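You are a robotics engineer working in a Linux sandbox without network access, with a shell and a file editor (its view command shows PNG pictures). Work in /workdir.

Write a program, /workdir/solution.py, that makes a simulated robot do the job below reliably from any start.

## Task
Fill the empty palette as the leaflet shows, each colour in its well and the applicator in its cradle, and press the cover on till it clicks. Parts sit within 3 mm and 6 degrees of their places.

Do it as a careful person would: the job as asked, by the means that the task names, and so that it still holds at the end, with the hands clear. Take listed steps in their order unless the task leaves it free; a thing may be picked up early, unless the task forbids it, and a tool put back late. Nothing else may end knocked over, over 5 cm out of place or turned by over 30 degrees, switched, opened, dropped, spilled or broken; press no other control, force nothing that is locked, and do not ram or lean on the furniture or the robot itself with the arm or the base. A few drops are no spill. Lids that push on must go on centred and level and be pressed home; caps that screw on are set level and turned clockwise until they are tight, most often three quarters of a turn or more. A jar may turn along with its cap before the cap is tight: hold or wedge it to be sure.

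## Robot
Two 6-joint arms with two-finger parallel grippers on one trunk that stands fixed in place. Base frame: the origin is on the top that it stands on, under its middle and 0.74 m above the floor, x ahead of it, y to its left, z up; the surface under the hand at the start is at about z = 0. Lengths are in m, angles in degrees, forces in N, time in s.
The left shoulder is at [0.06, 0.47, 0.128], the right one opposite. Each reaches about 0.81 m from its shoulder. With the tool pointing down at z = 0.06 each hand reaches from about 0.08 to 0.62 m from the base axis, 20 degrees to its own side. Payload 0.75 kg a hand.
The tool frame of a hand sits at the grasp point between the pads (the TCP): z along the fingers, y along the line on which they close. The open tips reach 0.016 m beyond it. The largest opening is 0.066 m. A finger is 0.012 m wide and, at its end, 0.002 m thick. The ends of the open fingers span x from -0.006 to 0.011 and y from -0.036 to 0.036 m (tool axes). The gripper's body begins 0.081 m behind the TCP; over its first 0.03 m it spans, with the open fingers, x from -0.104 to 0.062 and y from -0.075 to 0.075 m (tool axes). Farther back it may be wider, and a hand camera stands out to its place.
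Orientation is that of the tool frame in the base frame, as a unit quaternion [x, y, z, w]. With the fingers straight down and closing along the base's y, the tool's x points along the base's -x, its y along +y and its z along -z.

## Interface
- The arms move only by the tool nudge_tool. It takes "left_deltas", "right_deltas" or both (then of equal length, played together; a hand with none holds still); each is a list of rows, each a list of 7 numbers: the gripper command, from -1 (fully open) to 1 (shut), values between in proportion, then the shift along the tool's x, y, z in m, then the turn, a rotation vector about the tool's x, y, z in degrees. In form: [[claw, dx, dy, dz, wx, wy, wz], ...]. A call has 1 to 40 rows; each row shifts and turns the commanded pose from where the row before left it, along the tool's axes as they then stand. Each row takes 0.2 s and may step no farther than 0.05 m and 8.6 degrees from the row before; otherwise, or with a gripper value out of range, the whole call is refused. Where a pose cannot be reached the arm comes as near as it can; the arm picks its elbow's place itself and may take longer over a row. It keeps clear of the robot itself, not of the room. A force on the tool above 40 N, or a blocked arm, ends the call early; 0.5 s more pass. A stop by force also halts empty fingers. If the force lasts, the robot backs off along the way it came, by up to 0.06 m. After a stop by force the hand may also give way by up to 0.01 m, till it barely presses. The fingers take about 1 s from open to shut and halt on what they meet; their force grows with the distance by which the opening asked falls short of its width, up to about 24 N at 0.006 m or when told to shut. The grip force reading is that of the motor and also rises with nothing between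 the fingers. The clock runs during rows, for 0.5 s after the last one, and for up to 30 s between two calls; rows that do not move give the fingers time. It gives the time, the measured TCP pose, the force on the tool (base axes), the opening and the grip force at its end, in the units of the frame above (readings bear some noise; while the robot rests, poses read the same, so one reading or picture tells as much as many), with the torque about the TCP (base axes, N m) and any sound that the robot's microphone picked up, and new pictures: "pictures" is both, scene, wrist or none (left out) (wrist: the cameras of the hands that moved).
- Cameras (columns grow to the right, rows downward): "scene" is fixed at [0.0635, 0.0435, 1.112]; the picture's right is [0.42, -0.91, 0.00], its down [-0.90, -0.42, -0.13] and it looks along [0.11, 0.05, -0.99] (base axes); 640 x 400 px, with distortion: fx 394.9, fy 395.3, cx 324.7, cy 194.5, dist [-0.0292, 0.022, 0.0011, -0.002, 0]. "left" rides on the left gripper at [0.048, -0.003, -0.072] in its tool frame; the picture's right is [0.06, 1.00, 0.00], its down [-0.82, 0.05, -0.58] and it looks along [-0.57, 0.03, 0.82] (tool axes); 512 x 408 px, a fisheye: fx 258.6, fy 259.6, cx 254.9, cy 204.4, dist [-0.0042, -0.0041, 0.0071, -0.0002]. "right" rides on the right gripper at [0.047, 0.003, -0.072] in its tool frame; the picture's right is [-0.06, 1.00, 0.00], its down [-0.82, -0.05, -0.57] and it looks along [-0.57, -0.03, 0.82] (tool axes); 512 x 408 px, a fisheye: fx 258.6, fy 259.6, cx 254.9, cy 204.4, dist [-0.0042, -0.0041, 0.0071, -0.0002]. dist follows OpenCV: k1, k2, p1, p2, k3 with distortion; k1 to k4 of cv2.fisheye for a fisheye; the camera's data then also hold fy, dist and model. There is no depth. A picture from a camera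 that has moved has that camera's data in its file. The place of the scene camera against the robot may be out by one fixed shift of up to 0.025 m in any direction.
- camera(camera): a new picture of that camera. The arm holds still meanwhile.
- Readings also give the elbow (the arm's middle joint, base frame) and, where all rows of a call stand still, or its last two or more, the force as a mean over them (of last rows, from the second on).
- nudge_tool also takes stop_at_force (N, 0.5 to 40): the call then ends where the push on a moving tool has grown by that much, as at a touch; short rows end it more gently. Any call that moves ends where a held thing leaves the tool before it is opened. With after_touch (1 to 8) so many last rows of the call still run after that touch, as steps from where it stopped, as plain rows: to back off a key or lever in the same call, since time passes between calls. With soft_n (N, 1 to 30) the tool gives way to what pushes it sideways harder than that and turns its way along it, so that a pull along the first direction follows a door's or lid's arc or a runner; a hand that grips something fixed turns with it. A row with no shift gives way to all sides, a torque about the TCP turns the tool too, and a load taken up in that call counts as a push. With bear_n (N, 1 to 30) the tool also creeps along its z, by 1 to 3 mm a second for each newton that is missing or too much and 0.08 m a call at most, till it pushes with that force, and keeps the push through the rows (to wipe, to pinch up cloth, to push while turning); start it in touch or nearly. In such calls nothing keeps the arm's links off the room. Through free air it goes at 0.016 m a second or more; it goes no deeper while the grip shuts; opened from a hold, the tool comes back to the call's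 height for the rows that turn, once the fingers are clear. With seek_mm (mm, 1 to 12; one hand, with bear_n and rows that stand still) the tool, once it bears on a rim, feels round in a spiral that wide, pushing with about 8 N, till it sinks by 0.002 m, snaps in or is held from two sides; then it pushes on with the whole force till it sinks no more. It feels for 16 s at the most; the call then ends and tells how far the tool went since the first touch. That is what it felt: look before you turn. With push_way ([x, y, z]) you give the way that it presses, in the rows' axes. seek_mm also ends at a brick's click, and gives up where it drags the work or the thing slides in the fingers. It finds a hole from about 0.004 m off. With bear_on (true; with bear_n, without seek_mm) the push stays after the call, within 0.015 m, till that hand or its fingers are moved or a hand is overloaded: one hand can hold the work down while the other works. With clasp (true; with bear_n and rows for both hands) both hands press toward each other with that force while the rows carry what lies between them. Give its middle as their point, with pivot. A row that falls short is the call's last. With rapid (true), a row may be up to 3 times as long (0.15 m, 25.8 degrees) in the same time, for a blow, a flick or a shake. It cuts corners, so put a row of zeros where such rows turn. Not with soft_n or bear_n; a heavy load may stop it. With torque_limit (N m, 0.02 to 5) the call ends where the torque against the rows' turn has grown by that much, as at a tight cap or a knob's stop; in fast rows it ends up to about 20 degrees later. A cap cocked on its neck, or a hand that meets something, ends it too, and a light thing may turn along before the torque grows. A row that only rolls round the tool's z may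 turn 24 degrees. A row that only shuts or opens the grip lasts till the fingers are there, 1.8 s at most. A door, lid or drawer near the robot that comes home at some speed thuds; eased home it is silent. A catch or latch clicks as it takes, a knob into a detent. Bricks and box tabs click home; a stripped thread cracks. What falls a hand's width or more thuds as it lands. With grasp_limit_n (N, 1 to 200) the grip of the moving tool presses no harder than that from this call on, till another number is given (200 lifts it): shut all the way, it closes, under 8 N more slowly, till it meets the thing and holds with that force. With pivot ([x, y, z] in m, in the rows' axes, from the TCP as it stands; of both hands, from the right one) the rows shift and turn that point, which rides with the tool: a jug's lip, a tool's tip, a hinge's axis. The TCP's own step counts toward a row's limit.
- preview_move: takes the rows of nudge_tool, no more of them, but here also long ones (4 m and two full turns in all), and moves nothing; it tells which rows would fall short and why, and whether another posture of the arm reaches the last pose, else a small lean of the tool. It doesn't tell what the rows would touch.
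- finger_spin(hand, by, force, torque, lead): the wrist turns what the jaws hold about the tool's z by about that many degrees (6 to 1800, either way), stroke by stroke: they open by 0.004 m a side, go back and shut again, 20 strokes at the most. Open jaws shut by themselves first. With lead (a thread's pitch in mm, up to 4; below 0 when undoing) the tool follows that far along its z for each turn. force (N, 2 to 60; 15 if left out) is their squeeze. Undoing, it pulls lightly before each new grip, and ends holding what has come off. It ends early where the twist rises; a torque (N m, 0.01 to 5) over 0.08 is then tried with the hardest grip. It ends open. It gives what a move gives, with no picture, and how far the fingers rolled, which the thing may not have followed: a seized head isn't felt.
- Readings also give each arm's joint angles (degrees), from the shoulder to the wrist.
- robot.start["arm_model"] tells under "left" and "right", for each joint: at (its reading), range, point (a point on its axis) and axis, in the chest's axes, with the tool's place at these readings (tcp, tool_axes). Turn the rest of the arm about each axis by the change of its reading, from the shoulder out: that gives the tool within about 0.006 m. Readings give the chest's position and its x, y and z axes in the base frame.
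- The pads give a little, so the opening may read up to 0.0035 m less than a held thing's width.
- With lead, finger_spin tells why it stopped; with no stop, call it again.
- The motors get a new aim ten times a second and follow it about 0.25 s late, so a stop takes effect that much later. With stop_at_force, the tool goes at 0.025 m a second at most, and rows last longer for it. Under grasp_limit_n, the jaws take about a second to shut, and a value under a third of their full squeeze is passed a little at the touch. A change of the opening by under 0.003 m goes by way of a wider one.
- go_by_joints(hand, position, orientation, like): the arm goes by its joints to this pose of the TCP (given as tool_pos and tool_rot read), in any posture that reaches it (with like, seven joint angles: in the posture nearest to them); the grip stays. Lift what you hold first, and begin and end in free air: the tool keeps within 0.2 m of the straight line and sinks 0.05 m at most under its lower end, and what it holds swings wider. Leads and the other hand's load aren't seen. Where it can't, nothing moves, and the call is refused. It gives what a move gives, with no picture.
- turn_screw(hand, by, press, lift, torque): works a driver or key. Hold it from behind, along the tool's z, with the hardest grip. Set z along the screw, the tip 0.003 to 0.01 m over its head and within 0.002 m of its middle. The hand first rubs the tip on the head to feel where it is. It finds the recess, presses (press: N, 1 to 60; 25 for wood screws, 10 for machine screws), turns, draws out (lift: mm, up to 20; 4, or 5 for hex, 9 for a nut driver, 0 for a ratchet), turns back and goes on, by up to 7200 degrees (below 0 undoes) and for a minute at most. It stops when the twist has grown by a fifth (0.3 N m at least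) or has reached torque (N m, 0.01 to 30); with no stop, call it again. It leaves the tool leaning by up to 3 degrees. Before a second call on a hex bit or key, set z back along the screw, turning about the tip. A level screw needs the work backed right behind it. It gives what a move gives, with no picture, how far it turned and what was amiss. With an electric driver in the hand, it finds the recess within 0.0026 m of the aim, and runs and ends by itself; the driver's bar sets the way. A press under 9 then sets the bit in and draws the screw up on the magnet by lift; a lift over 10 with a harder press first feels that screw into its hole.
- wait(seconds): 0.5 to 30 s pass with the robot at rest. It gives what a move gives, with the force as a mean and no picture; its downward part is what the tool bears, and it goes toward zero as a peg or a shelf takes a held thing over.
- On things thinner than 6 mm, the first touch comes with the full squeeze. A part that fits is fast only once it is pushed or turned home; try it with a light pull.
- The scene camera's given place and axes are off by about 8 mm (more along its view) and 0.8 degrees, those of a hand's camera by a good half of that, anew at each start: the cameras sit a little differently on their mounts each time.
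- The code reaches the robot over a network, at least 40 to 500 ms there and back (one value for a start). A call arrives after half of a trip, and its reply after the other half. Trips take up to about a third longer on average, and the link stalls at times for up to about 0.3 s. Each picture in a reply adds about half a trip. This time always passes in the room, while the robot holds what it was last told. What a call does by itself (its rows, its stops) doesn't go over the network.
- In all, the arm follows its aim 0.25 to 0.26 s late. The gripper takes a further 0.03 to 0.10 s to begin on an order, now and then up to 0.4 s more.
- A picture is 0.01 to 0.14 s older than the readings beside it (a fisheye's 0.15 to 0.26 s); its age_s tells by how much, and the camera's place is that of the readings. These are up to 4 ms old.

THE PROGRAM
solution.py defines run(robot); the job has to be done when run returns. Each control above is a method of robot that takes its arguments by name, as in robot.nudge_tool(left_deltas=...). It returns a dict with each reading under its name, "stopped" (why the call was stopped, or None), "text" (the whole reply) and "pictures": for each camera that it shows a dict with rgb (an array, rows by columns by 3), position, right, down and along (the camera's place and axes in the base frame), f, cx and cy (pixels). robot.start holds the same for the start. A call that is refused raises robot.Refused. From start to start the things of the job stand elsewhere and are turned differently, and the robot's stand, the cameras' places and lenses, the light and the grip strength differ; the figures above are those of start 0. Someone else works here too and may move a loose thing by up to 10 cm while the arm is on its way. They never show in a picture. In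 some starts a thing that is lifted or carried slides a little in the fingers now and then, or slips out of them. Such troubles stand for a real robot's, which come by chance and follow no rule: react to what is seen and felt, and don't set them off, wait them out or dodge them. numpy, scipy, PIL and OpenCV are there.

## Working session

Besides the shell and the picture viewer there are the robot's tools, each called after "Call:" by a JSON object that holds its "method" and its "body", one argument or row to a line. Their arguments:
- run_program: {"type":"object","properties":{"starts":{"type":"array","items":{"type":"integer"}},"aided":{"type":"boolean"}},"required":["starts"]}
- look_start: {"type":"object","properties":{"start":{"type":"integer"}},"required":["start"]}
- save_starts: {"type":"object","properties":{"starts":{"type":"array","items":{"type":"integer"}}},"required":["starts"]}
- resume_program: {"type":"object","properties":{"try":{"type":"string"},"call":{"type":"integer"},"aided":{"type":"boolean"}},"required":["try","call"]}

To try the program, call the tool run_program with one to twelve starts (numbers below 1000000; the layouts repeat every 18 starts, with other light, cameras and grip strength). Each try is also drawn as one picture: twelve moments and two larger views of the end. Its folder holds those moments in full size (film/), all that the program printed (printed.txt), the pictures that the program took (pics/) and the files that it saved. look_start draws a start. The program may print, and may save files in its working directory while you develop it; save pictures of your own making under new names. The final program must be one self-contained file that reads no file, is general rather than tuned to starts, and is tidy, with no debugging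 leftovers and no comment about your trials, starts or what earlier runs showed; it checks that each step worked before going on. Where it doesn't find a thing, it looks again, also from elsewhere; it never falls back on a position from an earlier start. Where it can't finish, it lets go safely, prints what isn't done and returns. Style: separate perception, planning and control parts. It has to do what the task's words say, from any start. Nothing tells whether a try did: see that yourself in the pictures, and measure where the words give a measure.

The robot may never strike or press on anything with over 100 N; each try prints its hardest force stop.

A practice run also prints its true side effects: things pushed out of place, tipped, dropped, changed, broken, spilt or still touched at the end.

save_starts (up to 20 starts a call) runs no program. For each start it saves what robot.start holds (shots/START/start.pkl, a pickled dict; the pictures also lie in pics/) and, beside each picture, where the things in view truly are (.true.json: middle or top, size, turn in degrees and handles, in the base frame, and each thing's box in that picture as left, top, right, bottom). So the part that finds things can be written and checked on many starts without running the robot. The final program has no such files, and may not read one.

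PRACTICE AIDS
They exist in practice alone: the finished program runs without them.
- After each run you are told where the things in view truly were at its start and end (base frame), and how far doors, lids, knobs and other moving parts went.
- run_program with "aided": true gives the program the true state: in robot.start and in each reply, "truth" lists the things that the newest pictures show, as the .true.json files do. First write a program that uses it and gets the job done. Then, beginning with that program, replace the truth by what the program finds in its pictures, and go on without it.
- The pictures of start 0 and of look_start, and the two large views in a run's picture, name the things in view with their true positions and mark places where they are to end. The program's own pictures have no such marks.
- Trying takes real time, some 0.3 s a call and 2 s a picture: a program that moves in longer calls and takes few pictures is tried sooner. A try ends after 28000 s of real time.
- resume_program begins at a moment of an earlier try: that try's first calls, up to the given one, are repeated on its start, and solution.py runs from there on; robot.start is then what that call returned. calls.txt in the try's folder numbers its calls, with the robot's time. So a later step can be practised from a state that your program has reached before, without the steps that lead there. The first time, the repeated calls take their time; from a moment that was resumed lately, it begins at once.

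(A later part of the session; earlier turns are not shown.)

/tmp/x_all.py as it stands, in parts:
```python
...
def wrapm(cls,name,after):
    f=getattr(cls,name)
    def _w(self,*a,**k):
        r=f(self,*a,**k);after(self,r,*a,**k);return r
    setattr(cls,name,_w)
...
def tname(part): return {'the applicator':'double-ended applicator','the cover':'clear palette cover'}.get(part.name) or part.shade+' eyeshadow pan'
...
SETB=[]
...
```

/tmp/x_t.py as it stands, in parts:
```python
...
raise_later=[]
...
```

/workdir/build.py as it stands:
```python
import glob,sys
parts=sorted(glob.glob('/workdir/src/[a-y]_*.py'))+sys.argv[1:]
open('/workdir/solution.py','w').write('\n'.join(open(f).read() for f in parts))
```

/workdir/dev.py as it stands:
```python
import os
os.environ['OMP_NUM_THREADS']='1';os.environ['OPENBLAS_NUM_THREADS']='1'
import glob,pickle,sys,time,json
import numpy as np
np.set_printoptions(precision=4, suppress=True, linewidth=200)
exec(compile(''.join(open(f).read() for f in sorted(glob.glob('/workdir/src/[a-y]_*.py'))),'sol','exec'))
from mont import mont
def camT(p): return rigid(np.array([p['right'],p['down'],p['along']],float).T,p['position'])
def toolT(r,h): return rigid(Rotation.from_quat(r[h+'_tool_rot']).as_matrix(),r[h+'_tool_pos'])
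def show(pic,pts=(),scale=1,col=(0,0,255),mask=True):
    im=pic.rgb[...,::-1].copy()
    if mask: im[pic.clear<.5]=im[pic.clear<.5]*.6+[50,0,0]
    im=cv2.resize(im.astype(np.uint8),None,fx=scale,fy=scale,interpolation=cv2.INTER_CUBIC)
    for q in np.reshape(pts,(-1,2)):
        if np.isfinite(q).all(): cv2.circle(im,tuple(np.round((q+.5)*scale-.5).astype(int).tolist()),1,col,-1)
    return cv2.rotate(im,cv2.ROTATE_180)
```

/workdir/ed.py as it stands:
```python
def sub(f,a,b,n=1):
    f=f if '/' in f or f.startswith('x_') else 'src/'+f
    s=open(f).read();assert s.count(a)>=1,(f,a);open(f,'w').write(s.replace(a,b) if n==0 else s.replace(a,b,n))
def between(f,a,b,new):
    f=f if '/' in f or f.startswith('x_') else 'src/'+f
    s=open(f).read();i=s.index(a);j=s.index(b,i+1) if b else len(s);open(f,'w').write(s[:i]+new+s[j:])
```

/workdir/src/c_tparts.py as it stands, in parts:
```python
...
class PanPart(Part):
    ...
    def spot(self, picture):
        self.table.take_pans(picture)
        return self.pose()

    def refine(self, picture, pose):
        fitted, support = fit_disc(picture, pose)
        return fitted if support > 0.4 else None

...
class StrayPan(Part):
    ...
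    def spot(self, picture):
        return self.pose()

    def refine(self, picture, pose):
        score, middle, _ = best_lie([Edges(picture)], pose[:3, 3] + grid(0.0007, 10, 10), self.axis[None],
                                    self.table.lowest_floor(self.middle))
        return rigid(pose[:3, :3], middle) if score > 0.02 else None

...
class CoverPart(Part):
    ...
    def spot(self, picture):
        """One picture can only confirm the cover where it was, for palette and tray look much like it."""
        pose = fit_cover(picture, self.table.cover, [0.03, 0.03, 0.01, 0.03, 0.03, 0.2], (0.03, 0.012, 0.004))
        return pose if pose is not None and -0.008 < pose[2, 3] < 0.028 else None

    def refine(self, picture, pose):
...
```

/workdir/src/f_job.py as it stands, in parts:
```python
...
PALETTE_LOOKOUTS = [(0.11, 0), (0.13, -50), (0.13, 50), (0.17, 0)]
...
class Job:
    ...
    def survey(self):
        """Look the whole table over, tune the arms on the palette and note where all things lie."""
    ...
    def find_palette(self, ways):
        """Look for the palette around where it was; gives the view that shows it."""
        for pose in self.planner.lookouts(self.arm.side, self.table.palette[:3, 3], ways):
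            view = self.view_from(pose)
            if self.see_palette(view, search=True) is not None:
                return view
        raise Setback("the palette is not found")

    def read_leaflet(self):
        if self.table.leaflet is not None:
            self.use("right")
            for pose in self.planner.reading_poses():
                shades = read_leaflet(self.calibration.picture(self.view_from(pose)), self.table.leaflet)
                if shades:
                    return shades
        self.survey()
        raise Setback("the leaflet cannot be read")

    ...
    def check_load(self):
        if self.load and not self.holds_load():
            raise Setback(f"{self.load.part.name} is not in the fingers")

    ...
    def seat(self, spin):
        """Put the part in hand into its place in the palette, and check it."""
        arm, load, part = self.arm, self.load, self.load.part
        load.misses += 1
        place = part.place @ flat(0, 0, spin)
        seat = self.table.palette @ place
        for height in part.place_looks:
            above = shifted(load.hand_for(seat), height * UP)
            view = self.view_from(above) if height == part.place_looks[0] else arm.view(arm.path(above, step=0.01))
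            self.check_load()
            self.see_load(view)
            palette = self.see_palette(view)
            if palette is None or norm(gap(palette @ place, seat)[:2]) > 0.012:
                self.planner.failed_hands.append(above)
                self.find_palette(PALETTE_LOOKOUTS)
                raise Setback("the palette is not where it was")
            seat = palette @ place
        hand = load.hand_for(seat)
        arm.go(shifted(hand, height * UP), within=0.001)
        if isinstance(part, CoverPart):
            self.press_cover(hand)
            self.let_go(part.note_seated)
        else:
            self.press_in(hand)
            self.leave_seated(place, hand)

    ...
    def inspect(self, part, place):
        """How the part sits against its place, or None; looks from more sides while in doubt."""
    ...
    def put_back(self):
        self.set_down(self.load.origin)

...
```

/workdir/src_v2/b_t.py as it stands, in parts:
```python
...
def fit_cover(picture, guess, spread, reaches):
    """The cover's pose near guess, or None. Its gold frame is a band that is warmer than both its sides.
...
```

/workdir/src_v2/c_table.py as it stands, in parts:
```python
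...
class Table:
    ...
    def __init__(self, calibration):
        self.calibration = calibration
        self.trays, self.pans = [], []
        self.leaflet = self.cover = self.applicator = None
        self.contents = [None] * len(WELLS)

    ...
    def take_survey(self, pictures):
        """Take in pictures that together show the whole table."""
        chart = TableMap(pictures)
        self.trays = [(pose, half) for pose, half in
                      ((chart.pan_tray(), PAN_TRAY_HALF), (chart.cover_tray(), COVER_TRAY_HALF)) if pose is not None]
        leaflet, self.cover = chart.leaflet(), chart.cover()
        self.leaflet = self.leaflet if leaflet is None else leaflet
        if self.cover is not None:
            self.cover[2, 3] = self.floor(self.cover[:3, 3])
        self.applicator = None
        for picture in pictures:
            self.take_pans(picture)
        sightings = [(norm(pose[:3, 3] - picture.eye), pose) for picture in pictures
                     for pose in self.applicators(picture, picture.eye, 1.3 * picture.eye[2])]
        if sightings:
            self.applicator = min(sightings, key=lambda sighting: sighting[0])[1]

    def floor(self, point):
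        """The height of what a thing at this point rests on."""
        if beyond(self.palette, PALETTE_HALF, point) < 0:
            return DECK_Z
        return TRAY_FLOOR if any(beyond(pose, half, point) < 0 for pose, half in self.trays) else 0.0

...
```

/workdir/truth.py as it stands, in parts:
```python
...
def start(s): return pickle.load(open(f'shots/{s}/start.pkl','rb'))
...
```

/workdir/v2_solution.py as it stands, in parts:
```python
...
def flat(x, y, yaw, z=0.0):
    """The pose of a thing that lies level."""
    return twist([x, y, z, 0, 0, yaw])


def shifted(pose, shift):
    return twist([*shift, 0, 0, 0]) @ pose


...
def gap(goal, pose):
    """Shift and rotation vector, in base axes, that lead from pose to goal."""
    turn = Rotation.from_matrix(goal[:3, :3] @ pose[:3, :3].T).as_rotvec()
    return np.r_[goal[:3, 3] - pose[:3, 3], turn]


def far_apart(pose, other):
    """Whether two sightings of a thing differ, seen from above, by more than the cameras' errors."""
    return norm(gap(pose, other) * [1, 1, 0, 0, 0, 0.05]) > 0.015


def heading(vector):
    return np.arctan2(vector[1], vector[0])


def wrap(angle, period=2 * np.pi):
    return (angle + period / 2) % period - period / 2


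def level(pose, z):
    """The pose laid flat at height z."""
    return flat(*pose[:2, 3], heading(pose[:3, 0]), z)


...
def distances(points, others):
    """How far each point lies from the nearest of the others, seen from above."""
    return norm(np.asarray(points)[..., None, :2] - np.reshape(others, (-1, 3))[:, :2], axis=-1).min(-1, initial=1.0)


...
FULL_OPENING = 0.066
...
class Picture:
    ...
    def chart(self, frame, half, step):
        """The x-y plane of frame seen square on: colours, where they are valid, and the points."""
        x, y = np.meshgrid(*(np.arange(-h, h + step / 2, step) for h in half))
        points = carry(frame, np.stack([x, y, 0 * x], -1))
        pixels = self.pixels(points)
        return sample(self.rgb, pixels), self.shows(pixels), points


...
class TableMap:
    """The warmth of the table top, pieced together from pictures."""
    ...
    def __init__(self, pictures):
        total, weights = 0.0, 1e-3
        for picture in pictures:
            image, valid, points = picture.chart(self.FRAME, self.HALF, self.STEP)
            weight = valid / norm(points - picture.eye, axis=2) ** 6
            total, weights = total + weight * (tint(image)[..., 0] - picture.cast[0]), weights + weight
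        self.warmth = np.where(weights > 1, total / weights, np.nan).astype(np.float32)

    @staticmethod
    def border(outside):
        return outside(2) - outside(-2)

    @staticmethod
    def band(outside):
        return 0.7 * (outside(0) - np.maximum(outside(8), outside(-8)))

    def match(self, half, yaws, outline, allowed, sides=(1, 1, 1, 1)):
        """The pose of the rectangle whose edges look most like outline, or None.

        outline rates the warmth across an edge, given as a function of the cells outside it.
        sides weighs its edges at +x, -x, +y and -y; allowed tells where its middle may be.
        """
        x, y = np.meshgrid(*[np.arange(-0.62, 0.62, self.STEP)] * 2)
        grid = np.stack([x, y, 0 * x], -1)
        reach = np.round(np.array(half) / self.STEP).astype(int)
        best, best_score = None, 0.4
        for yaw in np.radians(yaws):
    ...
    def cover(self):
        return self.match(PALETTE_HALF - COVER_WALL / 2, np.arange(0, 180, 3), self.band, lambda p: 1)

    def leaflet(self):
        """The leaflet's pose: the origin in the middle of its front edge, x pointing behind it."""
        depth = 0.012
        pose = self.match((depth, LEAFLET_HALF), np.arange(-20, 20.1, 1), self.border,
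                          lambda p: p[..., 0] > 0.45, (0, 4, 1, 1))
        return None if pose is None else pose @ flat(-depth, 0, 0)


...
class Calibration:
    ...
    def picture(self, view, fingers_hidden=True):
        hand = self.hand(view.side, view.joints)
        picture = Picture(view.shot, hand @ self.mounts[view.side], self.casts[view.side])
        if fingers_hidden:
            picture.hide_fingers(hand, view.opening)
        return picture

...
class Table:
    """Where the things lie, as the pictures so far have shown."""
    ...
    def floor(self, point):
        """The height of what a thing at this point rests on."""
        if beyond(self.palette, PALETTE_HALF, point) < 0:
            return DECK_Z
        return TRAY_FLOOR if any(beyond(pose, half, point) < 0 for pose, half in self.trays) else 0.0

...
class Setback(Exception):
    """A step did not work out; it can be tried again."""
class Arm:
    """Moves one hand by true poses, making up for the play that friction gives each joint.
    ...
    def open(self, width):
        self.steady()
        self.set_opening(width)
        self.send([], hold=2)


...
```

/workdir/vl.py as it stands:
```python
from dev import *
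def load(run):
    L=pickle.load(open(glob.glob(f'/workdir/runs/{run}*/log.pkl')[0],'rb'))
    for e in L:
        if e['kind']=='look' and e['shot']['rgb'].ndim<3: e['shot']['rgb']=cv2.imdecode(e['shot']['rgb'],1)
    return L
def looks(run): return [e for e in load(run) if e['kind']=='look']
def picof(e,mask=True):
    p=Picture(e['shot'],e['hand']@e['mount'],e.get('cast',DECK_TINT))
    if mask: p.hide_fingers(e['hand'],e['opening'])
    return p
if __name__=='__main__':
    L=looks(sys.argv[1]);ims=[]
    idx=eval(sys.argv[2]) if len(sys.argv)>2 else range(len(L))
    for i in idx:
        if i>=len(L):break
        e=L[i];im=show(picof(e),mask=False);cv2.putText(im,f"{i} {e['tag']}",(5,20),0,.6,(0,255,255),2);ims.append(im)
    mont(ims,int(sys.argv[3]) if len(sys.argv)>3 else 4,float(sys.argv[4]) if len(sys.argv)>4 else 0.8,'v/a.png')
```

```bash
cd /workdir; python build.py; cat > q1.py <<'E'
from vl import *
L=looks('030_start6')
for e in L[26:74]:
    t=[x for x in e['truth'] or [] if x['name']=='empty palette']
    print(e['n'],e['side'][0],e['tag'][:22],(e['hand'][:3,3]*1e3).round(),t and t[0]['centre'][:2],(e['state'][:2]*1e3).round(),'L' if e['in_hand'] is not None else '',end=' | ' if e['n']%2==0 else '\n')
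E
python q1.py; python vl.py 030_start6 "[31,32,33,34,35,36,70,71]" 4 0.7
```

```text
26 l close_ups<examine [257. 198.  92.] [0.379, -0.127] [347. -71.]  | 27 l close_ups<examine [232. 234.  57.] [0.379, -0.127] [347. -71.] 
28 l close_ups<examine [318.  87.  55.] [0.379, -0.127] [347. -71.]  | 29 l close_ups<examine [216.  90.  56.] [0.379, -0.127] [347. -71.] 
30 l sight<pick [209. 244.  83.] [0.379, -0.127] [347. -71.]  | 31 l sight<pick [274. 182.  44.] [0.379, -0.127] [347. -71.] 
32 l seat<install [402.   1.  51.] [0.379, -0.127] [347. -71.] L | 33 l find_palette<seat [309.  -1. 122.] [0.379, -0.127] [347. -71.] L
34 l find_palette<seat [309.  -1. 147.] [0.379, -0.127] [347. -71.] L | 35 l find_palette<seat [311.   0. 146.] [0.379, -0.127] [347. -71.] L
36 l find_palette<seat [298.  17. 184.] [0.379, -0.127] [347. -71.] L | 37 l seat<install [399.  -1.  55.] [0.379, -0.127] [347. -71.] L
38 l find_palette<seat [308.  -1. 125.] [0.379, -0.127] [347. -71.] L | 39 l find_palette<seat [310.  -1. 147.] [0.379, -0.127] [347. -71.] L
40 l find_palette<seat [310.   0. 144.] [0.379, -0.127] [347. -71.] L | 41 l find_palette<seat [299.  15. 187.] [0.379, -0.127] [347. -71.] L
42 l seat<install [400.   4.  52.] [0.379, -0.127] [347. -71.] L | 43 l find_palette<seat [309.  -1. 124.] [0.379, -0.127] [347. -71.] L
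44 l find_palette<seat [310.  -1. 145.] [0.379, -0.127] [347. -71.] L | 45 l find_palette<seat [310.   0. 145.] [0.379, -0.127] [347. -71.] L
46 l find_palette<seat [300.  16. 186.] [0.379, -0.127] [347. -71.] L | 47 l set_down<install [166. -22.  53.] [0.379, -0.127] [347. -71.] L
48 l sight<pick [99. -4. 74.] [0.379, -0.127] [347. -71.]  | 49 l sight<pick [168. -23.  47.] [0.379, -0.127] [347. -71.] 
50 l seat<install [392.  -7.  51.] [0.379, -0.127] [347. -71.] L | 51 l find_palette<seat [309.   1. 126.] [0.379, -0.127] [347. -71.] L
52 l find_palette<seat [310.  -1. 148.] [0.379, -0.127] [347. -71.] L | 53 l find_palette<seat [309.  -1. 143.] [0.379, -0.127] [347. -71.] L
54 l find_palette<seat [299.  18. 186.] [0.379, -0.127] [347. -71.] L | 55 l seat<install [398.   2.  53.] [0.379, -0.127] [347. -71.] L
56 l find_palette<seat [310.  -2. 125.] [0.379, -0.127] [347. -71.] L | 57 l find_palette<seat [309.  -2. 148.] [0.379, -0.127] [347. -71.] L
58 l find_palette<seat [310.   0. 142.] [0.379, -0.127] [347. -71.] L | 59 l find_palette<seat [301.  17. 186.] [0.379, -0.127] [347. -71.] L
60 l seat<install [406.   3.  53.] [0.379, -0.127] [347. -71.] L | 61 l find_palette<seat [309.  -0. 125.] [0.379, -0.127] [347. -71.] L
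62 l find_palette<seat [309.  -0. 144.] [0.379, -0.127] [347. -71.] L | 63 l find_palette<seat [309.   0. 146.] [0.379, -0.127] [347. -71.] L
64 l find_palette<seat [300.  16. 184.] [0.379, -0.127] [347. -71.] L | 65 l set_down<install [143.  74.  52.] [0.379, -0.127] [347. -71.] L
66 r sight<pick [ 64. 121.  67.] [0.379, -0.127] [347. -71.]  | 67 r sight<pick [148.  76.  44.] [0.379, -0.127] [347. -71.] 
68 r seat<install [402.  -6.  51.] [0.379, -0.127] [347. -71.] L | 69 r find_palette<seat [333. -88. 127.] [0.379, -0.127] [347. -71.] L
70 r find_palette<seat [338. -85. 148.] [0.379, -0.127] [347. -71.] L | 71 r find_palette<seat [334. -88. 143.] [0.379, -0.127] [347. -71.] L
72 r find_palette<seat [336. -86. 192.] [0.379, -0.127] [347. -71.] L | 73 r seat<install [427. -62.  44.] [0.379, -0.127] [ 380. -130.] L
```

View /workdir/v/a.png

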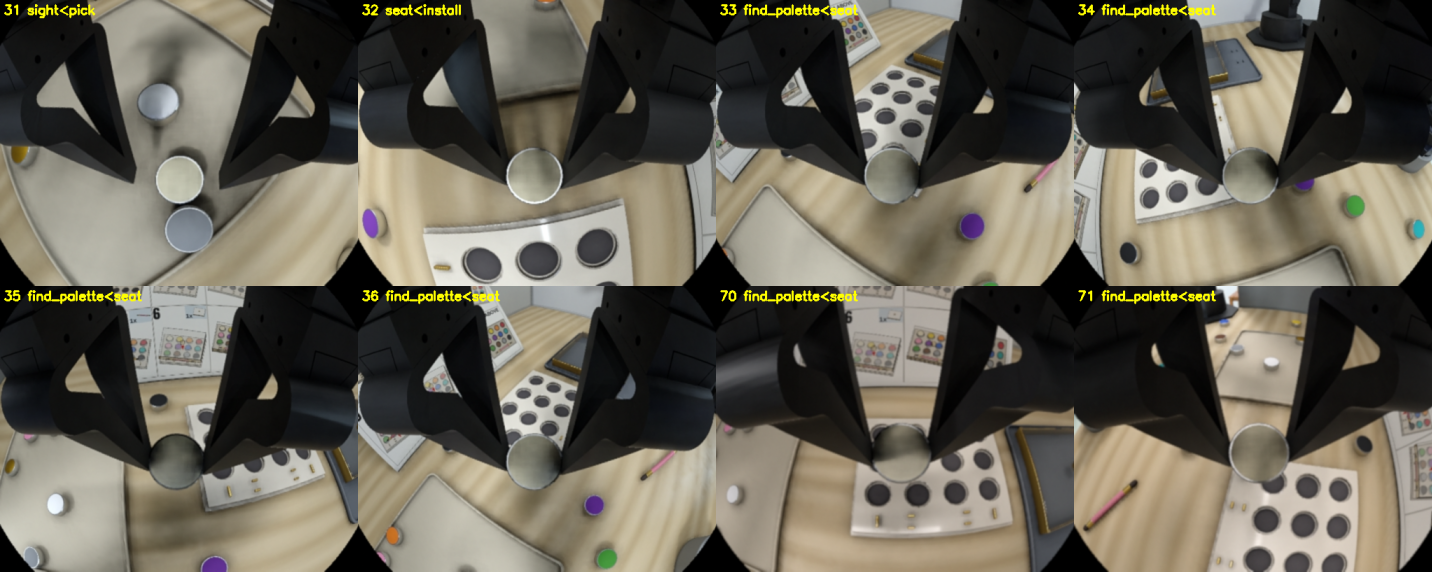

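```bash
cd /workdir; cat src/b_sf.py | sed -n 1,150p
```

```text
# ----------------------------------------------------------------------------------------------
# Perception: pans and their shades
# ----------------------------------------------------------------------------------------------

def tint(colours):
    """Warmth (red against blue), greenness and lightness of colours, as logarithms."""
    red, green, blue = np.moveaxis(np.log(np.asarray(colours) + 12.0), -1, 0)
    return np.stack([red - blue, green - (red + blue) / 2, (red + green + blue) / 3], -1)


def in_view(colours):
    colours = colours.reshape(-1, 3)
    return colours[~np.isnan(colours[:, 0])]


def misfit_cost(look, means, spread):
    return np.sum(3 * np.log1p(((look - means) / spread) ** 2 / 4), -1)


def shade_costs(look, blur=1.0):
    """How badly a look matches each of the shades; a good match costs less than about 6."""
    means = np.array(list(SHADES.values()))
    warm, green = np.abs(means[:, :2]).T
    spread = np.c_[0.045 + 0.09 * warm + 0.04 * green, 0.016 + 0.07 * green + 0.015 * warm,
                   0.09 + 0.25 * means[:, 3], 0.045 + 0 * warm]
    return misfit_cost(look, means, blur * spread)


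def disc_outline(picture, frame, radius, span, signal=None, count=40):
    """Rays to the edge of the disc around frame's origin, sought within span times its radius.

    Also gives how much of that edge should be in view.
    """
    starts, rim, ends = (picture.pixels(carry(frame, ring(count) * radius * s)) for s in (span[0], 1, span[1]))
    found, valid = first_edges(picture, starts, ends, signal)
    return picture.rays(found[valid]), np.mean(picture.shows(starts) & picture.shows(rim))


def fit_disc(picture, frame, reach=0.004, swell=0.0008):
    """Slide frame in its own plane onto the top of the pan that is about reach from its origin.

    On pale shades the outline may be that of the metal rim, so the radius is uncertain by swell.
    Also gives the share of the outline that bears the fit out.
    """
    pixel = norm(frame[:3, 3] - picture.eye) / picture.focal[0]
    for span in ((0.15, 1.7), (0.6, 1.35), (0.78, 1.22)):
        rays, _ = disc_outline(picture, frame, POWDER_RADIUS, span)
        if len(rays) < 12:
            return frame, 0.0
        met = meet_plane(frame, picture.eye, rays, 0.0)
        wide = 0.15 * POWDER_RADIUS * (span[1] - span[0])
        x, error, _ = robust_fit(lambda x: norm(met - x[:2], axis=1) - POWDER_RADIUS - x[2],
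                                 [reach, reach, swell], np.geomspace(wide, max(0.25 * wide, 0.4 * pixel), 4))
        frame = frame @ flat(*x[:2], 0)
    return frame, np.sum(np.abs(error) < max(0.9 * pixel, 0.0006)) / 40


def fit_seated_disc(pictures):
    """The pose, with its tilt, of a pan's top near the origin of the pictures' frame; or None."""
    pose = np.eye(4)
    for span, scales in (((0.3, 1.45), (2e-3, 1e-3, 1e-3)), ((0.75, 1.25), (7e-4, 4e-4, 4e-4))):
        outlines = [(picture.eye, disc_outline(picture, pose, POWDER_RADIUS, span, count=60)[0])
                    for picture in pictures]

        def misfit(x):
            met = np.vstack([meet_plane(pose @ twist([*x[:5], 0]), eye, rays, 0.0) for eye, rays in outlines])
            return norm(met, axis=1) - POWDER_RADIUS - x[5]

        x, error, _ = robust_fit(misfit, [0.004, 0.004, 0.002, 0.2, 0.2, 0.002], scales)
        pose = pose @ twist([*x[:5], 0])
    return pose if np.sum(np.abs(error) < 0.0006) > 25 * len(pictures) else None


@dataclass(eq=False)
class Disc:
    """A pan's top or an empty well as one picture shows it."""
    centre: np.ndarray
    eye: np.ndarray
    look: np.ndarray
    support: float
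    distinct: bool
    clipped: bool

    @property
    def dark(self):
        return self.look[2] < -0.6 and norm(self.look[:2]) < 0.3


def disc_look(picture, frame):
    """The look, as in SHADES, of the face of a pan around frame's origin; None if too little shows."""
    inside = in_view(picture.colours(carry(frame, np.vstack([ring(12) * r for r in (0.003, 0.006, 0.009)]))))
    around = in_view(picture.colours(frame[:3, 3] + ring(32) * 0.034 - PAN_HEIGHT * UP))
    if len(inside) < 24 or len(around) < 8:
        return None
    colour = np.median(inside, 0)
    sheen = np.percentile(norm(np.log((inside + 25) / (colour + 25)), axis=1), 80)
    return np.r_[tint(colour) - [*picture.cast, tint(np.median(around, 0))[2]], sheen]


def measure_disc(picture, centre):
    """The level disc of a pan's size near centre, or None."""
    frame, support = fit_disc(picture, rigid(None, centre), reach=0.01, swell=0.00025)
    centre, look = frame[:3, 3], disc_look(picture, frame)
    rims = picture.colours(centre + ring(24)[:, None] * np.linspace(0.7, 1.4, 9)[:, None] * POWDER_RADIUS)
    rims = rims[~np.isnan(rims).any((1, 2))] + 25
    if support < 0.45 or look is None or len(rims) < 12:
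        return None
    contrast = np.percentile(norm(np.log(rims / rims[:, :1]), axis=2).max(1), 15)
    if contrast < 0.06 or look[3] > 0.33:
        return None
    clipped = np.median(rims[:, 0] - 25, 0).max() > 247
    return Disc(centre, picture.eye.copy(), look, support, contrast > 0.08 + 1.7 * look[3], clipped)


def colour_gradients(image):
    shade = np.log(cv2.GaussianBlur(image, (0, 0), 0.7) + 25)
    return [cv2.Sobel(shade, cv2.CV_32F, *order, scale=1 / 8) for order in ((1, 0), (0, 1))]


def roundness(image, valid, radius):
    """How strongly each pixel is ringed by an edge at this radius (pixels) around a plain middle."""
    gx, gy = colour_gradients(image)
    size = valid.shape[::-1]
    valid = cv2.erode(valid.astype(np.float32), np.ones((5, 5), np.uint8))

    def fetch(values, offset):
        return cv2.warpAffine(values, np.c_[np.eye(2), -offset], size)

    rims = []
    for way in ring(16)[:, :2]:
        edge = norm(gx * np.float32(way[0]) + gy * np.float32(way[1]), axis=2) * valid
        rims.append(np.max([fetch(edge, way * radius * s) for s in (0.9, 1.0, 1.12)], 0))
    core = cv2.getStructuringElement(cv2.MORPH_ELLIPSE, (int(0.6 * radius) * 2 + 1,) * 2).astype(np.float32)
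    busy = cv2.filter2D(np.sqrt(np.sum(gx ** 2 + gy ** 2, 2)), -1, core / core.sum())
    return (np.sort(rims, 0)[2:8].mean(0) - busy) * valid


def peaks_of(score, least, apart):
    best = cv2.dilate(score, np.ones((2 * apart + 1,) * 2, np.uint8))
    rows, columns = np.nonzero((score == best) & (score > least))
    order = np.argsort(-score[rows, columns])[:60]
    return list(zip(rows[order], columns[order]))


def find_discs(picture):
    """All pans and wells that the picture shows well."""
    step, reach = 0.0015, 1.5 * picture.eye[2]
    image, valid, points = picture.chart(flat(*picture.eye[:2], 0, 0.015), (reach, reach), step)
    valid &= norm(points[..., :2] - picture.eye[:2], axis=2) < reach
```

```bash
cd /workdir; sed -n 150,275p src/b_sf.py
```

```text
    valid &= norm(points[..., :2] - picture.eye[:2], axis=2) < reach
    discs = []
    for place in peaks_of(roundness(image, valid, POWDER_RADIUS / step), 0.012, 8):
        disc = measure_disc(picture, points[place])
        if disc and disc.distinct and all(norm(disc.centre - other.centre) > 0.02 for other in discs):
            discs.append(disc)
    return discs


# ----------------------------------------------------------------------------------------------
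# Perception: the palette
# ----------------------------------------------------------------------------------------------

def site_outlines(picture, palette, sites, filled, span):
    """Rays to the outlines of the wells or pans at these sites, each ray's site, and the shares in view."""
    tops = sites + np.where(filled, SEATED_TOP, (FLOOR_Z + DECK_Z) / 2)[:, None] * UP
    outlines = [disc_outline(picture, palette @ rigid(None, top), POWDER_RADIUS, span,
                             None if full else picture.grey) for top, full in zip(tops, filled)]
    rays, shares = zip(*outlines)
    return np.vstack(rays), np.repeat(np.arange(len(sites)), [len(r) for r in rays]), np.array(shares)


def site_misfit(picture, palette, rays, sites, filled, swell):
    """How far each ray passes outside its well or pan; these look larger by swell."""
    def outside(z, radius):
        return norm(meet_plane(palette, picture.eye, rays, z) - sites[:, :2], axis=1) - radius

    well = np.maximum(outside(FLOOR_Z, INLAY_RADIUS), outside(DECK_Z, WELL_RADIUS))
    return np.where(filled, outside(SEATED_TOP, POWDER_RADIUS) - swell[1], well - swell[0])


def bears_out(picture, palette, filled, swell, whole):
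    """Whether the wells are seen where this pose puts them, and it is not off by a row or a column."""
    kinds = np.pad(filled.reshape(3, 4), 1, "edge").ravel()
    rays, owner, shares = site_outlines(picture, palette, LATTICE, kinds, (0.65, 1.25))
    error = site_misfit(picture, palette, rays, LATTICE[owner], kinds[owner], swell)
    limit = max(0.0011, 0.9 * norm(palette[:3, 3] - picture.eye) / picture.focal[0])
    support = np.bincount(owner, np.abs(error) < limit, len(LATTICE)) / 40
    votes = ((shares > 0.4) * np.where(support > 0.5 * shares, 1, -1)).reshape(5, 6)
    seen, missed = votes[1:4, 1:5] > 0, votes[1:4, 1:5] < 0
    if seen.sum() < 3 or missed.sum() > 0.3 * seen.sum():
        return False
    if whole and not (seen.any(0).all() and seen.any(1).all() and seen.sum() > 7):
        return False
    return all(votes[row:row + 3, column:column + 4].sum() <= seen.sum() - missed.sum()
               for row, column in product(range(3), repeat=2))


def fit_palette(picture, guess, filled, whole=False):
    """The palette's pose near guess from the outlines of its wells and pans, or None.

    filled tells for each well whether it holds a pan. Also gives the fit's information matrix.
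    """
    pose = guess
    for span, scales in (((0.1, 1.9), (4e-3, 2e-3, 1e-3)), ((0.45, 1.4), (1e-3, 6e-4, 4e-4)),
                         ((0.65, 1.25), (4e-4, 3e-4, 3e-4))):
        rays, owner, _ = site_outlines(picture, pose, WELLS, filled, span)
        if len(rays) < 50:
            return None
        x, _, information = robust_fit(
            lambda x: site_misfit(picture, pose @ twist(x), rays, WELLS[owner], filled[owner], x[6:]),
            [0.02] * 3 + [0.1] * 3 + [0.0003] * 2, np.repeat(scales, 2))
        pose = pose @ twist(x)
    if pose[2, 2] < np.cos(0.2) or not bears_out(picture, pose, filled, x[6:], whole):
        return None
    return pose, inv(inv(information)[:6, :6])


def lattice_poses(picture):
    """Level poses of the palette that put its wells on the discs in the picture, the best first."""
    centres = np.array([at_height(disc.eye, disc.centre, 0.013) @ [1, 1j, 0] for disc in find_discs(picture)])
    wells, found = WELLS @ [1, 1j, 0], []
    for first, second in product(centres, repeat=2):
        if not 0.039 < abs(second - first) < 0.053 or (second - first).real < 0:
            continue
        for well in wells[np.arange(12) % 4 < 3]:
            turn = (second - first) / abs(second - first)
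            origin = first - well * turn
            for limit in (0.013, 0.010):
                apart = np.abs((origin + turn * wells)[:, None] - centres)
                hit = apart.min(1) < limit
                if hit.sum() < 6:
                    break
                model, seen = wells[hit], centres[apart.argmin(1)[hit]]
                turn = np.exp(1j * np.angle(np.vdot(model - model.mean(), seen - seen.mean())))
                origin = seen.mean() - model.mean() * turn
            else:
                score = np.sum(1 - (apart.min(1)[hit] / 0.013) ** 2)
                found.append((score, flat(origin.real, origin.imag, np.angle(turn))))
    poses = []
    for _, pose in sorted(found, key=lambda entry: -entry[0]):
        if all(np.abs(gap(pose, other)).max() > 0.02 for other in poses):
            poses.append(pose)
    return poses


def deck_colours(picture, palette):
    return in_view(picture.colours(carry(palette, BETWEEN_WELLS + DECK_Z * UP)))


def cradle_likeness(picture, palette):
    """The share of the strip where the cradle would be that has the deck's colour."""
    strip = [(x, y, DECK_Z) for x in np.linspace(-0.088, 0.088, 23) for y in (-0.0645, -0.070, -0.074)]
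    deck, strip = deck_colours(picture, palette), in_view(picture.colours(carry(palette, strip)))
    if len(deck) == 0 or len(strip) < 20:
        return np.nan
    change = np.abs(tint(strip) - tint(np.median(deck, 0)))
    return np.mean((change[:, 0] < 0.065) & (change[:, 2] < 0.3))


def find_palette(picture, filled, before=None):
    """Like fit_palette, wherever the palette lies; its pose before settles a doubt about its way round."""
    for pose in lattice_poses(picture)[:4]:
        turned = pose @ flat(0, 2 * WELLS[4, 1], np.pi)
        fits = [fit for guess in (pose, turned) if (fit := fit_palette(picture, guess, filled, whole=True))]
        if len(fits) == 1 and 1 < filled.sum() < 11:
            return fits[0]
        if len(fits) == 2:
            lead = cradle_likeness(picture, fits[0][0]) - cradle_likeness(picture, fits[1][0])
            if before is not None:
                lead = np.nan_to_num(lead) + 0.5 * pose[:3, 0] @ before[:3, 0]
            return fits[int(lead < 0)] if abs(lead) > 0.25 else None
    return None
```

```bash
cd /workdir; cat > /tmp/e.py <<'E'
from ed import *
sub('f_job.py','''    def read_leaflet(self):''','''    def regain_palette(self):
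        """Find the palette after it has moved; if need be with empty hands, which hide less of it."""
        try:
            self.find_palette(PALETTE_LOOKOUTS)
        except Setback:
            if self.load:
                self.put_back()
            self.survey()

    def read_leaflet(self):''')
sub('f_job.py','''                self.find_palette(PALETTE_LOOKOUTS)
                raise Setback("the palette is not where it was")''','''                self.regain_palette()
                raise Setback("the palette is not where it was")''')
sub('f_job.py','''                self.find_palette(PALETTE_LOOKOUTS)
                pose = self.inspect(part, place)''','''                self.regain_palette()
                pose = self.inspect(part, place)''')
E
python /tmp/e.py; python build.py; cat src/b_t.py | sed -n '/def fit_cover/,$p' | head -50; sed -n '/DROPPED the cover/,/SETBACKS/p' runs/030_start9/printed.txt | grep -v "^ *$" | cut -c1-170 | head -40; cat > q1.py <<'E'
from vl import *
L=looks('030_start9')
for n in (92,94,111,128,160,161):
    e=L[n];print(n,e['tag'],[(x['centre'],x['tilt'],x['yaw']) for x in e['truth'] or [] if x['name']=='clear palette cover'])
E
python q1.py; python vl.py 030_start9 "[78,79,94,111,128,161]" 3 0.9
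```

```text
def fit_cover(picture, guess, spread, reaches):
    """The cover's pose near guess, or None. Its gold frame is a band that is warmer than both its sides.

    spread tells how far it may have shifted and turned about its knob, reaches how far to search in
    each pass. The last pass goes by the band's inner edge alone, which is the sharper one.
    """
    half, knob = PALETTE_HALF - COVER_WALL, rigid(None, KNOB_MIDDLE * UP)
    outline = rectangle(half, 0.004)
    outline = outline[np.min(np.abs(outline[:, :2]) / half, 1) < 0.85]
    normals = np.sign(outline) * (np.abs(outline) > [*(half - 1e-6), 1])
    offsets = np.sum(outline * normals, 1)
    warmth, pose = tint(picture.rgb)[..., 0], guess
    for reach in reaches:
        heights = FRAME_HEIGHT * (normals @ carry(inv(pose), picture.eye) > offsets)
        inner = outline + heights[:, None] * UP
        outer = outline + (FRAME_HEIGHT - heights[:, None]) * UP + COVER_WALL * normals
        slides = np.linspace(-reach, reach, 61)[:, None] * normals[:, None]
        pixels = picture.pixels(carry(pose, np.stack([inner, outer])[:, :, None] + slides))
        blur = 30 * max(0.1, 0.001 / reach)
        rise, fall = blur * gaussian_filter1d(sample(warmth, pixels), blur, order=1, mode="nearest")
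        shows = picture.shows(pixels).all(0)
        score = shows * (rise if reach == reaches[-1] else np.minimum(rise, -fall) + 0.3 * (rise - fall))
        seen, best = shows[:, 15:-15].all(1), score.argmax(1)
        valid = seen & (score.max(1) > 0.015) & (0 < best) & (best < 60)
        if valid.sum() < 25:
            return None
        rays = picture.rays(pixels[0, valid, best[valid]])

        def misfit(x):
            met = meet_plane(pose @ knob @ twist(x) @ inv(knob), picture.eye, rays, heights[valid])
            return np.sum(met * normals[valid, :2], 1) - offsets[valid]

        x, error, _ = robust_fit(misfit, spread, np.geomspace(reach / 2, max(reach / 10, 0.0005), 5))
        pose = pose @ knob @ twist(x) @ inv(knob)
    fitting = normals[valid][np.abs(error) < 0.0015]
    return pose if len(fitting) > 0.6 * seen.sum() and np.abs(fitting[:, :2]).sum(0).min() >= 6 else None
DROPPED the cover row 12 of 21 [([0.398, -0.124, 0.035], 3)]
Setback: the cover is not in the fingers
    pal [-0.5 -0.7  1.2 -0.2  0.1  0.1] post [ 0.  -0.1  0. ]
survey 497.2 pal [365.5 -52.8 -16.8] pans 15 [] trays 2 [True, True, True]
Setback: the cover is not found
[497s #93] the cover at [ 410.1 -122.4   11. ] right t0 d24.0 turn315 spin180 c0.7 
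survey 582.0 pal [365.9 -52.7 -16.9] pans 14 [] trays 2 [True, True, True]
Setback: the cover is not where it was
[582s #110] the cover at [ 410.1 -122.4   11. ] right t0 d24.0 turn180 spin180 c1.1 
    pal [ 0.4  1.1 -1.   0.1 -0.2  0.1] post [-0.   0.2  0. ]
survey 670.7 pal [365.6 -52.6 -16.8] pans 13 [] trays 2 [True, True, True]
Setback: the cover is not where it was
[671s #127] the cover at [ 410.1 -122.4   11. ] right t0 d24.0 turn300 spin180 c5.6 
    pal [-0.1  1.1  1.5  0.2 -0.1  0.2] post [-0.2  0.1  0.1]
survey 757.9 pal [365.6 -52.4 -16.8] pans 19 [] trays 2 [True, False, True]
Setback: the cover is not where it was
    pal [-1.1 -1.6  1.6 -0.3  0.2 -0.1] post [-0.2 -0.1 -0. ]
survey 842.2 pal [365.7 -52.4 -16.8] pans 15 [] trays 2 [True, True, True]
Setback: the cover is not found
[842s #160] the cover at [ 408.7 -121.    11. ] right t0 d24.0 turn195 spin180 c5.1 
    tri dz 1.2 slopes 0.56 0.23
    grasp err [ 0.8  1.4 -0.2] crept [1. 1. 0.] opening 0.021
    held [ 1.5 -0.3 41. ] d 0.8  true [ 1.  -0.2 42.7] tilt 0
    held [ 1.2 -0.2 41. ] d 0.3  true [ 0.8 -0.1 43.2] tilt 1
    landed [ 0.3  0.1  2.2 -0.1 -0.  -0.1]
    893.4 ['heard: snap']
    push z 46.7 [-2.2, -2.7, 8.9] [([0.368, -0.053, 0.009], 0, -17.0), ([0.368, -0.053, 0.025], 0, -17.0)]
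    push z 47.0 [-2.2, -0.8, 12.4] [([0.368, -0.053, 0.009], 0, -17.0), ([0.368, -0.053, 0.025], 0, -17.0)]
    hover [-1.4 -0.4 16.7] pressed [-0.3 -0.2  1.   0.1 -0.  -0.2] [-2.2, -0.8, 12.4]
SETBACKS
92 find_palette<survey [([0.398, -0.124, 0.035], 3, -39.0)]
94 sight<pick [([0.398, -0.124, 0.035], 3, -39.0)]
111 sight<pick [([0.398, -0.124, 0.035], 3, -39.0)]
128 sight<pick [([0.398, -0.124, 0.035], 3, -39.0)]
160 find_palette<survey [([0.398, -0.124, 0.035], 3, -39.0)]
161 sight<pick [([0.398, -0.124, 0.035], 3, -39.0)]
```

View /workdir/v/a.png

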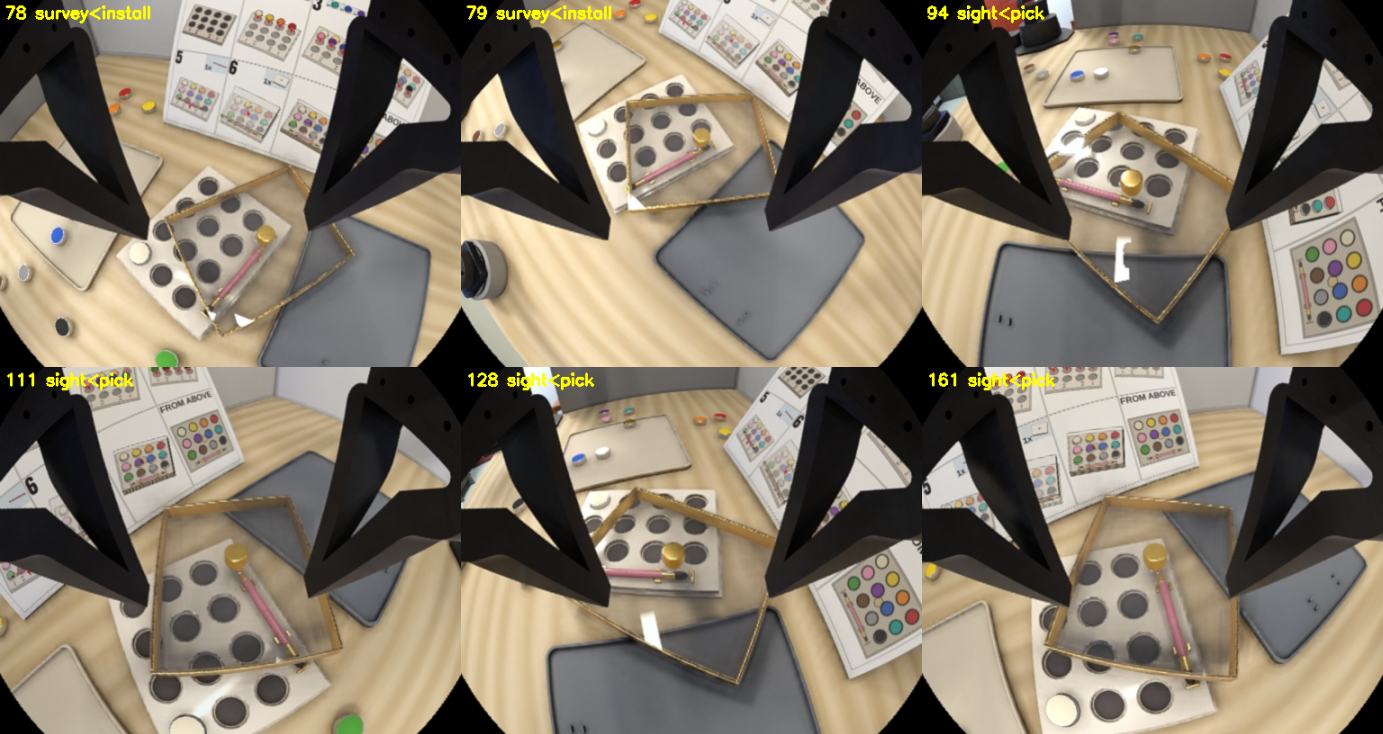

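```bash
cd /workdir; cat > q1.py <<'E'
from vl import *
class K: pass
for run in ('030_start9','030_start6','030_start0','030_start2','021_start101','021_start102','021_start104'):
    L=looks(run);drop=False
    for i,e in enumerate(L):
        tr=[x for x in e['truth'] or [] if x['name']=='clear palette cover']
        if not(e['tag'].startswith('sight') and L[i-1]['tag'].startswith('find_palette<survey') and tr and i>40 and tr[0]['centre'][1]>-.25): continue
        k=K();k.palette=flat(*e['state'][:3]);t=Table(k);P=[picof(x) for x in L[i-16:i]]
        c=TableMap(P).cover()
        if c is None: print(run,i,'no map');continue
        c[2,3]=t.floor(c[:3,3]);t.cover=c;part=CoverPart(t);p=picof(e);s=part.spot(p);r=s if s is None else part.refine(p,s)
        f=lambda q:None if q is None else ((q[:3,3]*1e3).round().astype(int).tolist(),round(np.degrees(wrap(heading(q[:3,0]),np.pi))),round(np.degrees(np.arccos(q[2,2]))))
        print(run,i,'true',tr[0]['centre'],tr[0]['yaw'],tr[0]['tilt'],'map',f(c),'spot',f(s),s is not None and far_apart(s,c),'refine',f(r))
E
python q1.py
```

```text
030_start9 94 true [0.398, -0.124, 0.035] -39.0 3 map ([410, -122, 11], -42, 0) spot ([393, -123, 15], -40, 3) True refine ([393, -123, 15], -40, 3)
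030_start9 111 true [0.398, -0.124, 0.035] -39.0 3 map ([410, -122, 11], -42, 0) spot ([395, -124, 15], -40, 3) True refine ([395, -124, 15], -40, 3)
030_start9 128 true [0.398, -0.124, 0.035] -39.0 3 map ([410, -122, 11], -42, 0) spot ([394, -124, 16], -39, 4) True refine ([394, -124, 16], -39, 4)
030_start9 161 true [0.398, -0.124, 0.035] -39.0 3 map ([410, -122, 11], -42, 0) spot ([395, -124, 15], -39, 3) True refine ([395, -124, 15], -39, 3)
030_start6 122 true [0.389, -0.142, 0.033] -87.0 6 map ([394, -154, 11], -90, 0) spot ([388, -145, 14], -87, 7) False refine ([388, -145, 13], -87, 8)
030_start0 123 true [0.392, -0.228, 0.029] -100.0 3 map ([394, -235, 0], 81, 0) spot ([386, -228, 7], 81, 3) False refine ([386, -228, 7], 81, 3)
030_start2 86 no map
021_start102 72 true [0.298, -0.164, 0.031] -1.0 1 map ([301, -168, 0], -3, 0) spot ([297, -165, 11], -2, 0) False refine ([298, -165, 10], -2, 0)
```

```bash
cd /workdir; cat > /tmp/e.py <<'E'
from ed import *
between('c_table.py','        leaflet, self.cover = chart.leaflet(), chart.cover()','        self.applicator = None\n        for picture','''        leaflet, cover = chart.leaflet(), chart.cover()
        self.leaflet = self.leaflet if leaflet is None else leaflet
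        self.cover = None if cover is None else self.place_cover(pictures, level(cover, self.floor(cover[:3, 3])))
''')
sub('c_table.py','''    def floor(self, point):''','''    @staticmethod
    def place_cover(pictures, rough):
        """The cover's pose from the pictures near it; the map misplaces it where it lies high."""
        fits = [spot_cover(picture, rough) for picture in pictures if distances(picture.eye, rough[:3, 3]) < 0.2]
        changes = [gap(fit, rough) for fit in fits if fit is not None]
        if len(changes) < 2:
            return rough
        change = np.median(changes, 0)
        return shifted(rough @ flat(0, 0, change[5]), change[:3])

    def floor(self, point):''')
sub('c_tparts.py','''        pose = fit_cover(picture, self.table.cover, [0.03, 0.03, 0.01, 0.03, 0.03, 0.2], (0.03, 0.012, 0.004))
        return pose if pose is not None and -0.008 < pose[2, 3] < 0.028 else None
''','''        return spot_cover(picture, self.table.cover)
''')
open('src/b_t.py','a').write('''

def spot_cover(picture, rough):
    """The cover's pose if it lies within a few centimetres of rough, else None."""
    pose = fit_cover(picture, rough, [0.03, 0.03, 0.01, 0.03, 0.03, 0.2], (0.03, 0.012, 0.004))
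    return pose if pose is not None and -0.008 < pose[2, 3] < 0.028 else None
''')
E
python /tmp/e.py; tail -12 src/b_t.py | head -6
cat > x_cov.py <<'E'

# practice harness: whole job, the applicator and the cover let go of on the way
RNG=[None];DROP=[None];DONE={};raise_later=[]
def _armed(s,r,part,*a):
    if not isinstance(part,(PanPart,StrayPan)) and DONE.get(part.name,0)<2:
        DONE[part.name]=DONE.get(part.name,0)+1;DROP[0]=[int(RNG[0].uniform(*((8,17) if DONE[part.name]==1 else (0,9)))),part]
wrapm(Job,'pick',_armed)
_pi=Job.let_go
def _lg(self,note): DROP[0]=None;_pi(self,note)
Job.let_go=_lg
class Rb:
    def __init__(s,r): s.r=r;s.start=r.start;s.Refused=r.Refused
    def nudge_tool(s,**k):
        part=None
        if DROP[0]:
            key=[n for n in k if n.endswith('deltas')][0];rows=k[key];n,p=DROP[0]
            if n<len(rows):
                part=p;DROP[0]=None;rows=[list(r) for r in rows]+[[1,0,0,0,0,0,0] for _ in range(max(0,n+9-len(rows)))]
                for r in rows[n:n+3]: r[0]=1-2*(p.width+.008)/FULL_OPENING
                k[key]=rows[:40]
            else: DROP[0][0]-=len(rows)
        r=s.r.nudge_tool(**k)
        if part:
            t=[t for t in r.get('truth') or [] if t['name']==tname(part)];m=f"DROPPED {part.name} row {n} of {len(rows)} {[(x['centre'],x['tilt']) for x in t]}";print(m);SETB.append(m)
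            if 'pictures' not in k: raise_later.append(1)
        return r
_go=Arm.go
def go(self,*a,**k):
    _go(self,*a,**k)
    if raise_later: raise_later.clear();JOB[0].check_load()
Arm.go=go
_run2=run
def run(robot):
    RNG[0]=np.random.default_rng(int(abs(np.sum(robot.start['left_tool_pos'])+np.sum(robot.start['right_wrist_force']))*1e5));_run2(Rb(robot))
E
cat > q1.py <<'E'
from vl import *
class K: pass
f=lambda q:None if q is None else ((q[:3,3]*1e3).round().astype(int).tolist(),round(np.degrees(wrap(heading(q[:3,0]),np.pi))))
for run in ('030_start9','030_start6','030_start0','030_start2','021_start102','021_start104'):
    L=looks(run)
    for i,e in enumerate(L):
        if not(L[i-1]['tag'].startswith('find_palette<survey') and not e['tag'].startswith('find_palette') and i>40): continue
        tr=[x for l in L[:i] for x in l['truth'] or [] if x['name']=='clear palette cover'][-1]
        k=K();k.palette=flat(*e['state'][:3]);t=Table(k);P=[picof(x) for x in L[i-16:i]];o=[]
        for z in (.006,.02):
            TableMap.FRAME=flat(.34,0,0,z);c=TableMap(P).cover();o+=[f(c),c is not None and f(t.place_cover(P,level(c,t.floor(c[:3,3]))))]
        print(run,i,'true',tr['centre'],tr['yaw'],tr['tilt'],*o)
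E
python q1.py
```

```text
            return np.sum(met * normals[valid, :2], 1) - offsets[valid]

        x, error, _ = robust_fit(misfit, spread, np.geomspace(reach / 2, max(reach / 10, 0.0005), 5))
        pose = pose @ knob @ twist(x) @ inv(knob)
    fitting = normals[valid][np.abs(error) < 0.0015]
    return pose if len(fitting) > 0.6 * seen.sum() and np.abs(fitting[:, :2]).sum(0).min() >= 6 else None
030_start9 52 true [0.392, -0.301, 0.024] -92.0 0 ([392, -306, 0], -90) ([391, -302, 3], 88) ([388, -299, 0], 87) ([391, -302, 3], 88)
030_start9 75 true [0.392, -0.301, 0.024] -92.0 0 ([392, -304, 0], -90) ([391, -302, 2], 88) ([388, -299, 0], 87) ([391, -302, 2], 88)
030_start9 94 true [0.398, -0.124, 0.035] -39.0 3 ([410, -122, 0], -42) ([394, -124, 16], -39) ([394, -124, 0], -39) ([394, -124, 16], -39)
030_start9 111 true [0.398, -0.124, 0.035] -39.0 3 ([410, -122, 0], -42) ([394, -124, 17], -39) ([396, -125, 0], -39) ([394, -124, 17], -39)
030_start9 128 true [0.398, -0.124, 0.035] -39.0 3 ([410, -122, 0], -42) ([395, -124, 16], -39) ([394, -124, 0], -39) ([395, -124, 16], -39)
030_start9 145 true [0.398, -0.124, 0.035] -39.0 3 None False ([394, -124, 0], -39) ([394, -124, 16], -39)
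030_start9 161 true [0.398, -0.124, 0.035] -39.0 3 ([410, -122, 0], -42) ([394, -123, 17], -39) ([394, -124, 0], -39) ([394, -123, 17], -39)
030_start6 103 true [0.351, -0.371, 0.024] -91.0 0 ([354, -378, 0], -90) ([352, -376, 5], 89) ([350, -370, 0], -90) ([352, -376, 5], 89)
030_start6 122 true [0.389, -0.142, 0.033] -87.0 6 ([394, -154, 0], -90) ([388, -144, 12], -87) ([388, -148, 0], -87) ([388, -144, 12], -87)
030_start0 54 true [0.364, -0.325, 0.024] -104.0 0 ([364, -329, 0], 75) ([361, -326, 4], 76) ([359, -322, 0], 75) ([361, -326, 4], 76)
030_start0 104 true [0.364, -0.325, 0.024] -104.0 0 ([364, -329, 0], 75) ([361, -327, 2], 76) ([357, -321, 0], 75) ([361, -327, 2], 76)
030_start0 123 true [0.392, -0.228, 0.029] -100.0 3 ([394, -235, 0], 81) ([389, -228, 8], 81) ([387, -228, 0], 81) ([389, -228, 8], 81)
030_start2 66 true [0.377, -0.351, 0.024] -88.0 0 ([380, -352, 0], -87) ([379, -350, 5], -88) ([376, -345, 0], -87) ([379, -350, 5], -88)
030_start2 86 true [0.381, -0.12, 0.031] -6.0 5 None False ([380, -117, 0], -6) ([381, -116, 11], -6)
021_start102 46 true [0.362, -0.346, 0.024] -83.0 0 ([363, -349, 0], -81) ([361, -346, 4], -83) ([358, -341, 0], -81) ([361, -346, 4], -83)
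021_start102 72 true [0.298, -0.164, 0.031] -1.0 1 ([301, -168, 0], -3) ([299, -162, 10], -1) ([298, -164, 0], 0) ([299, -162, 10], -1)
021_start104 49 true [0.346, -0.368, 0.024] -96.0 0 ([343, -372, 0], 84) ([344, -369, 3], 84) ([340, -366, 0], 84) ([344, -369, 3], 84)
```

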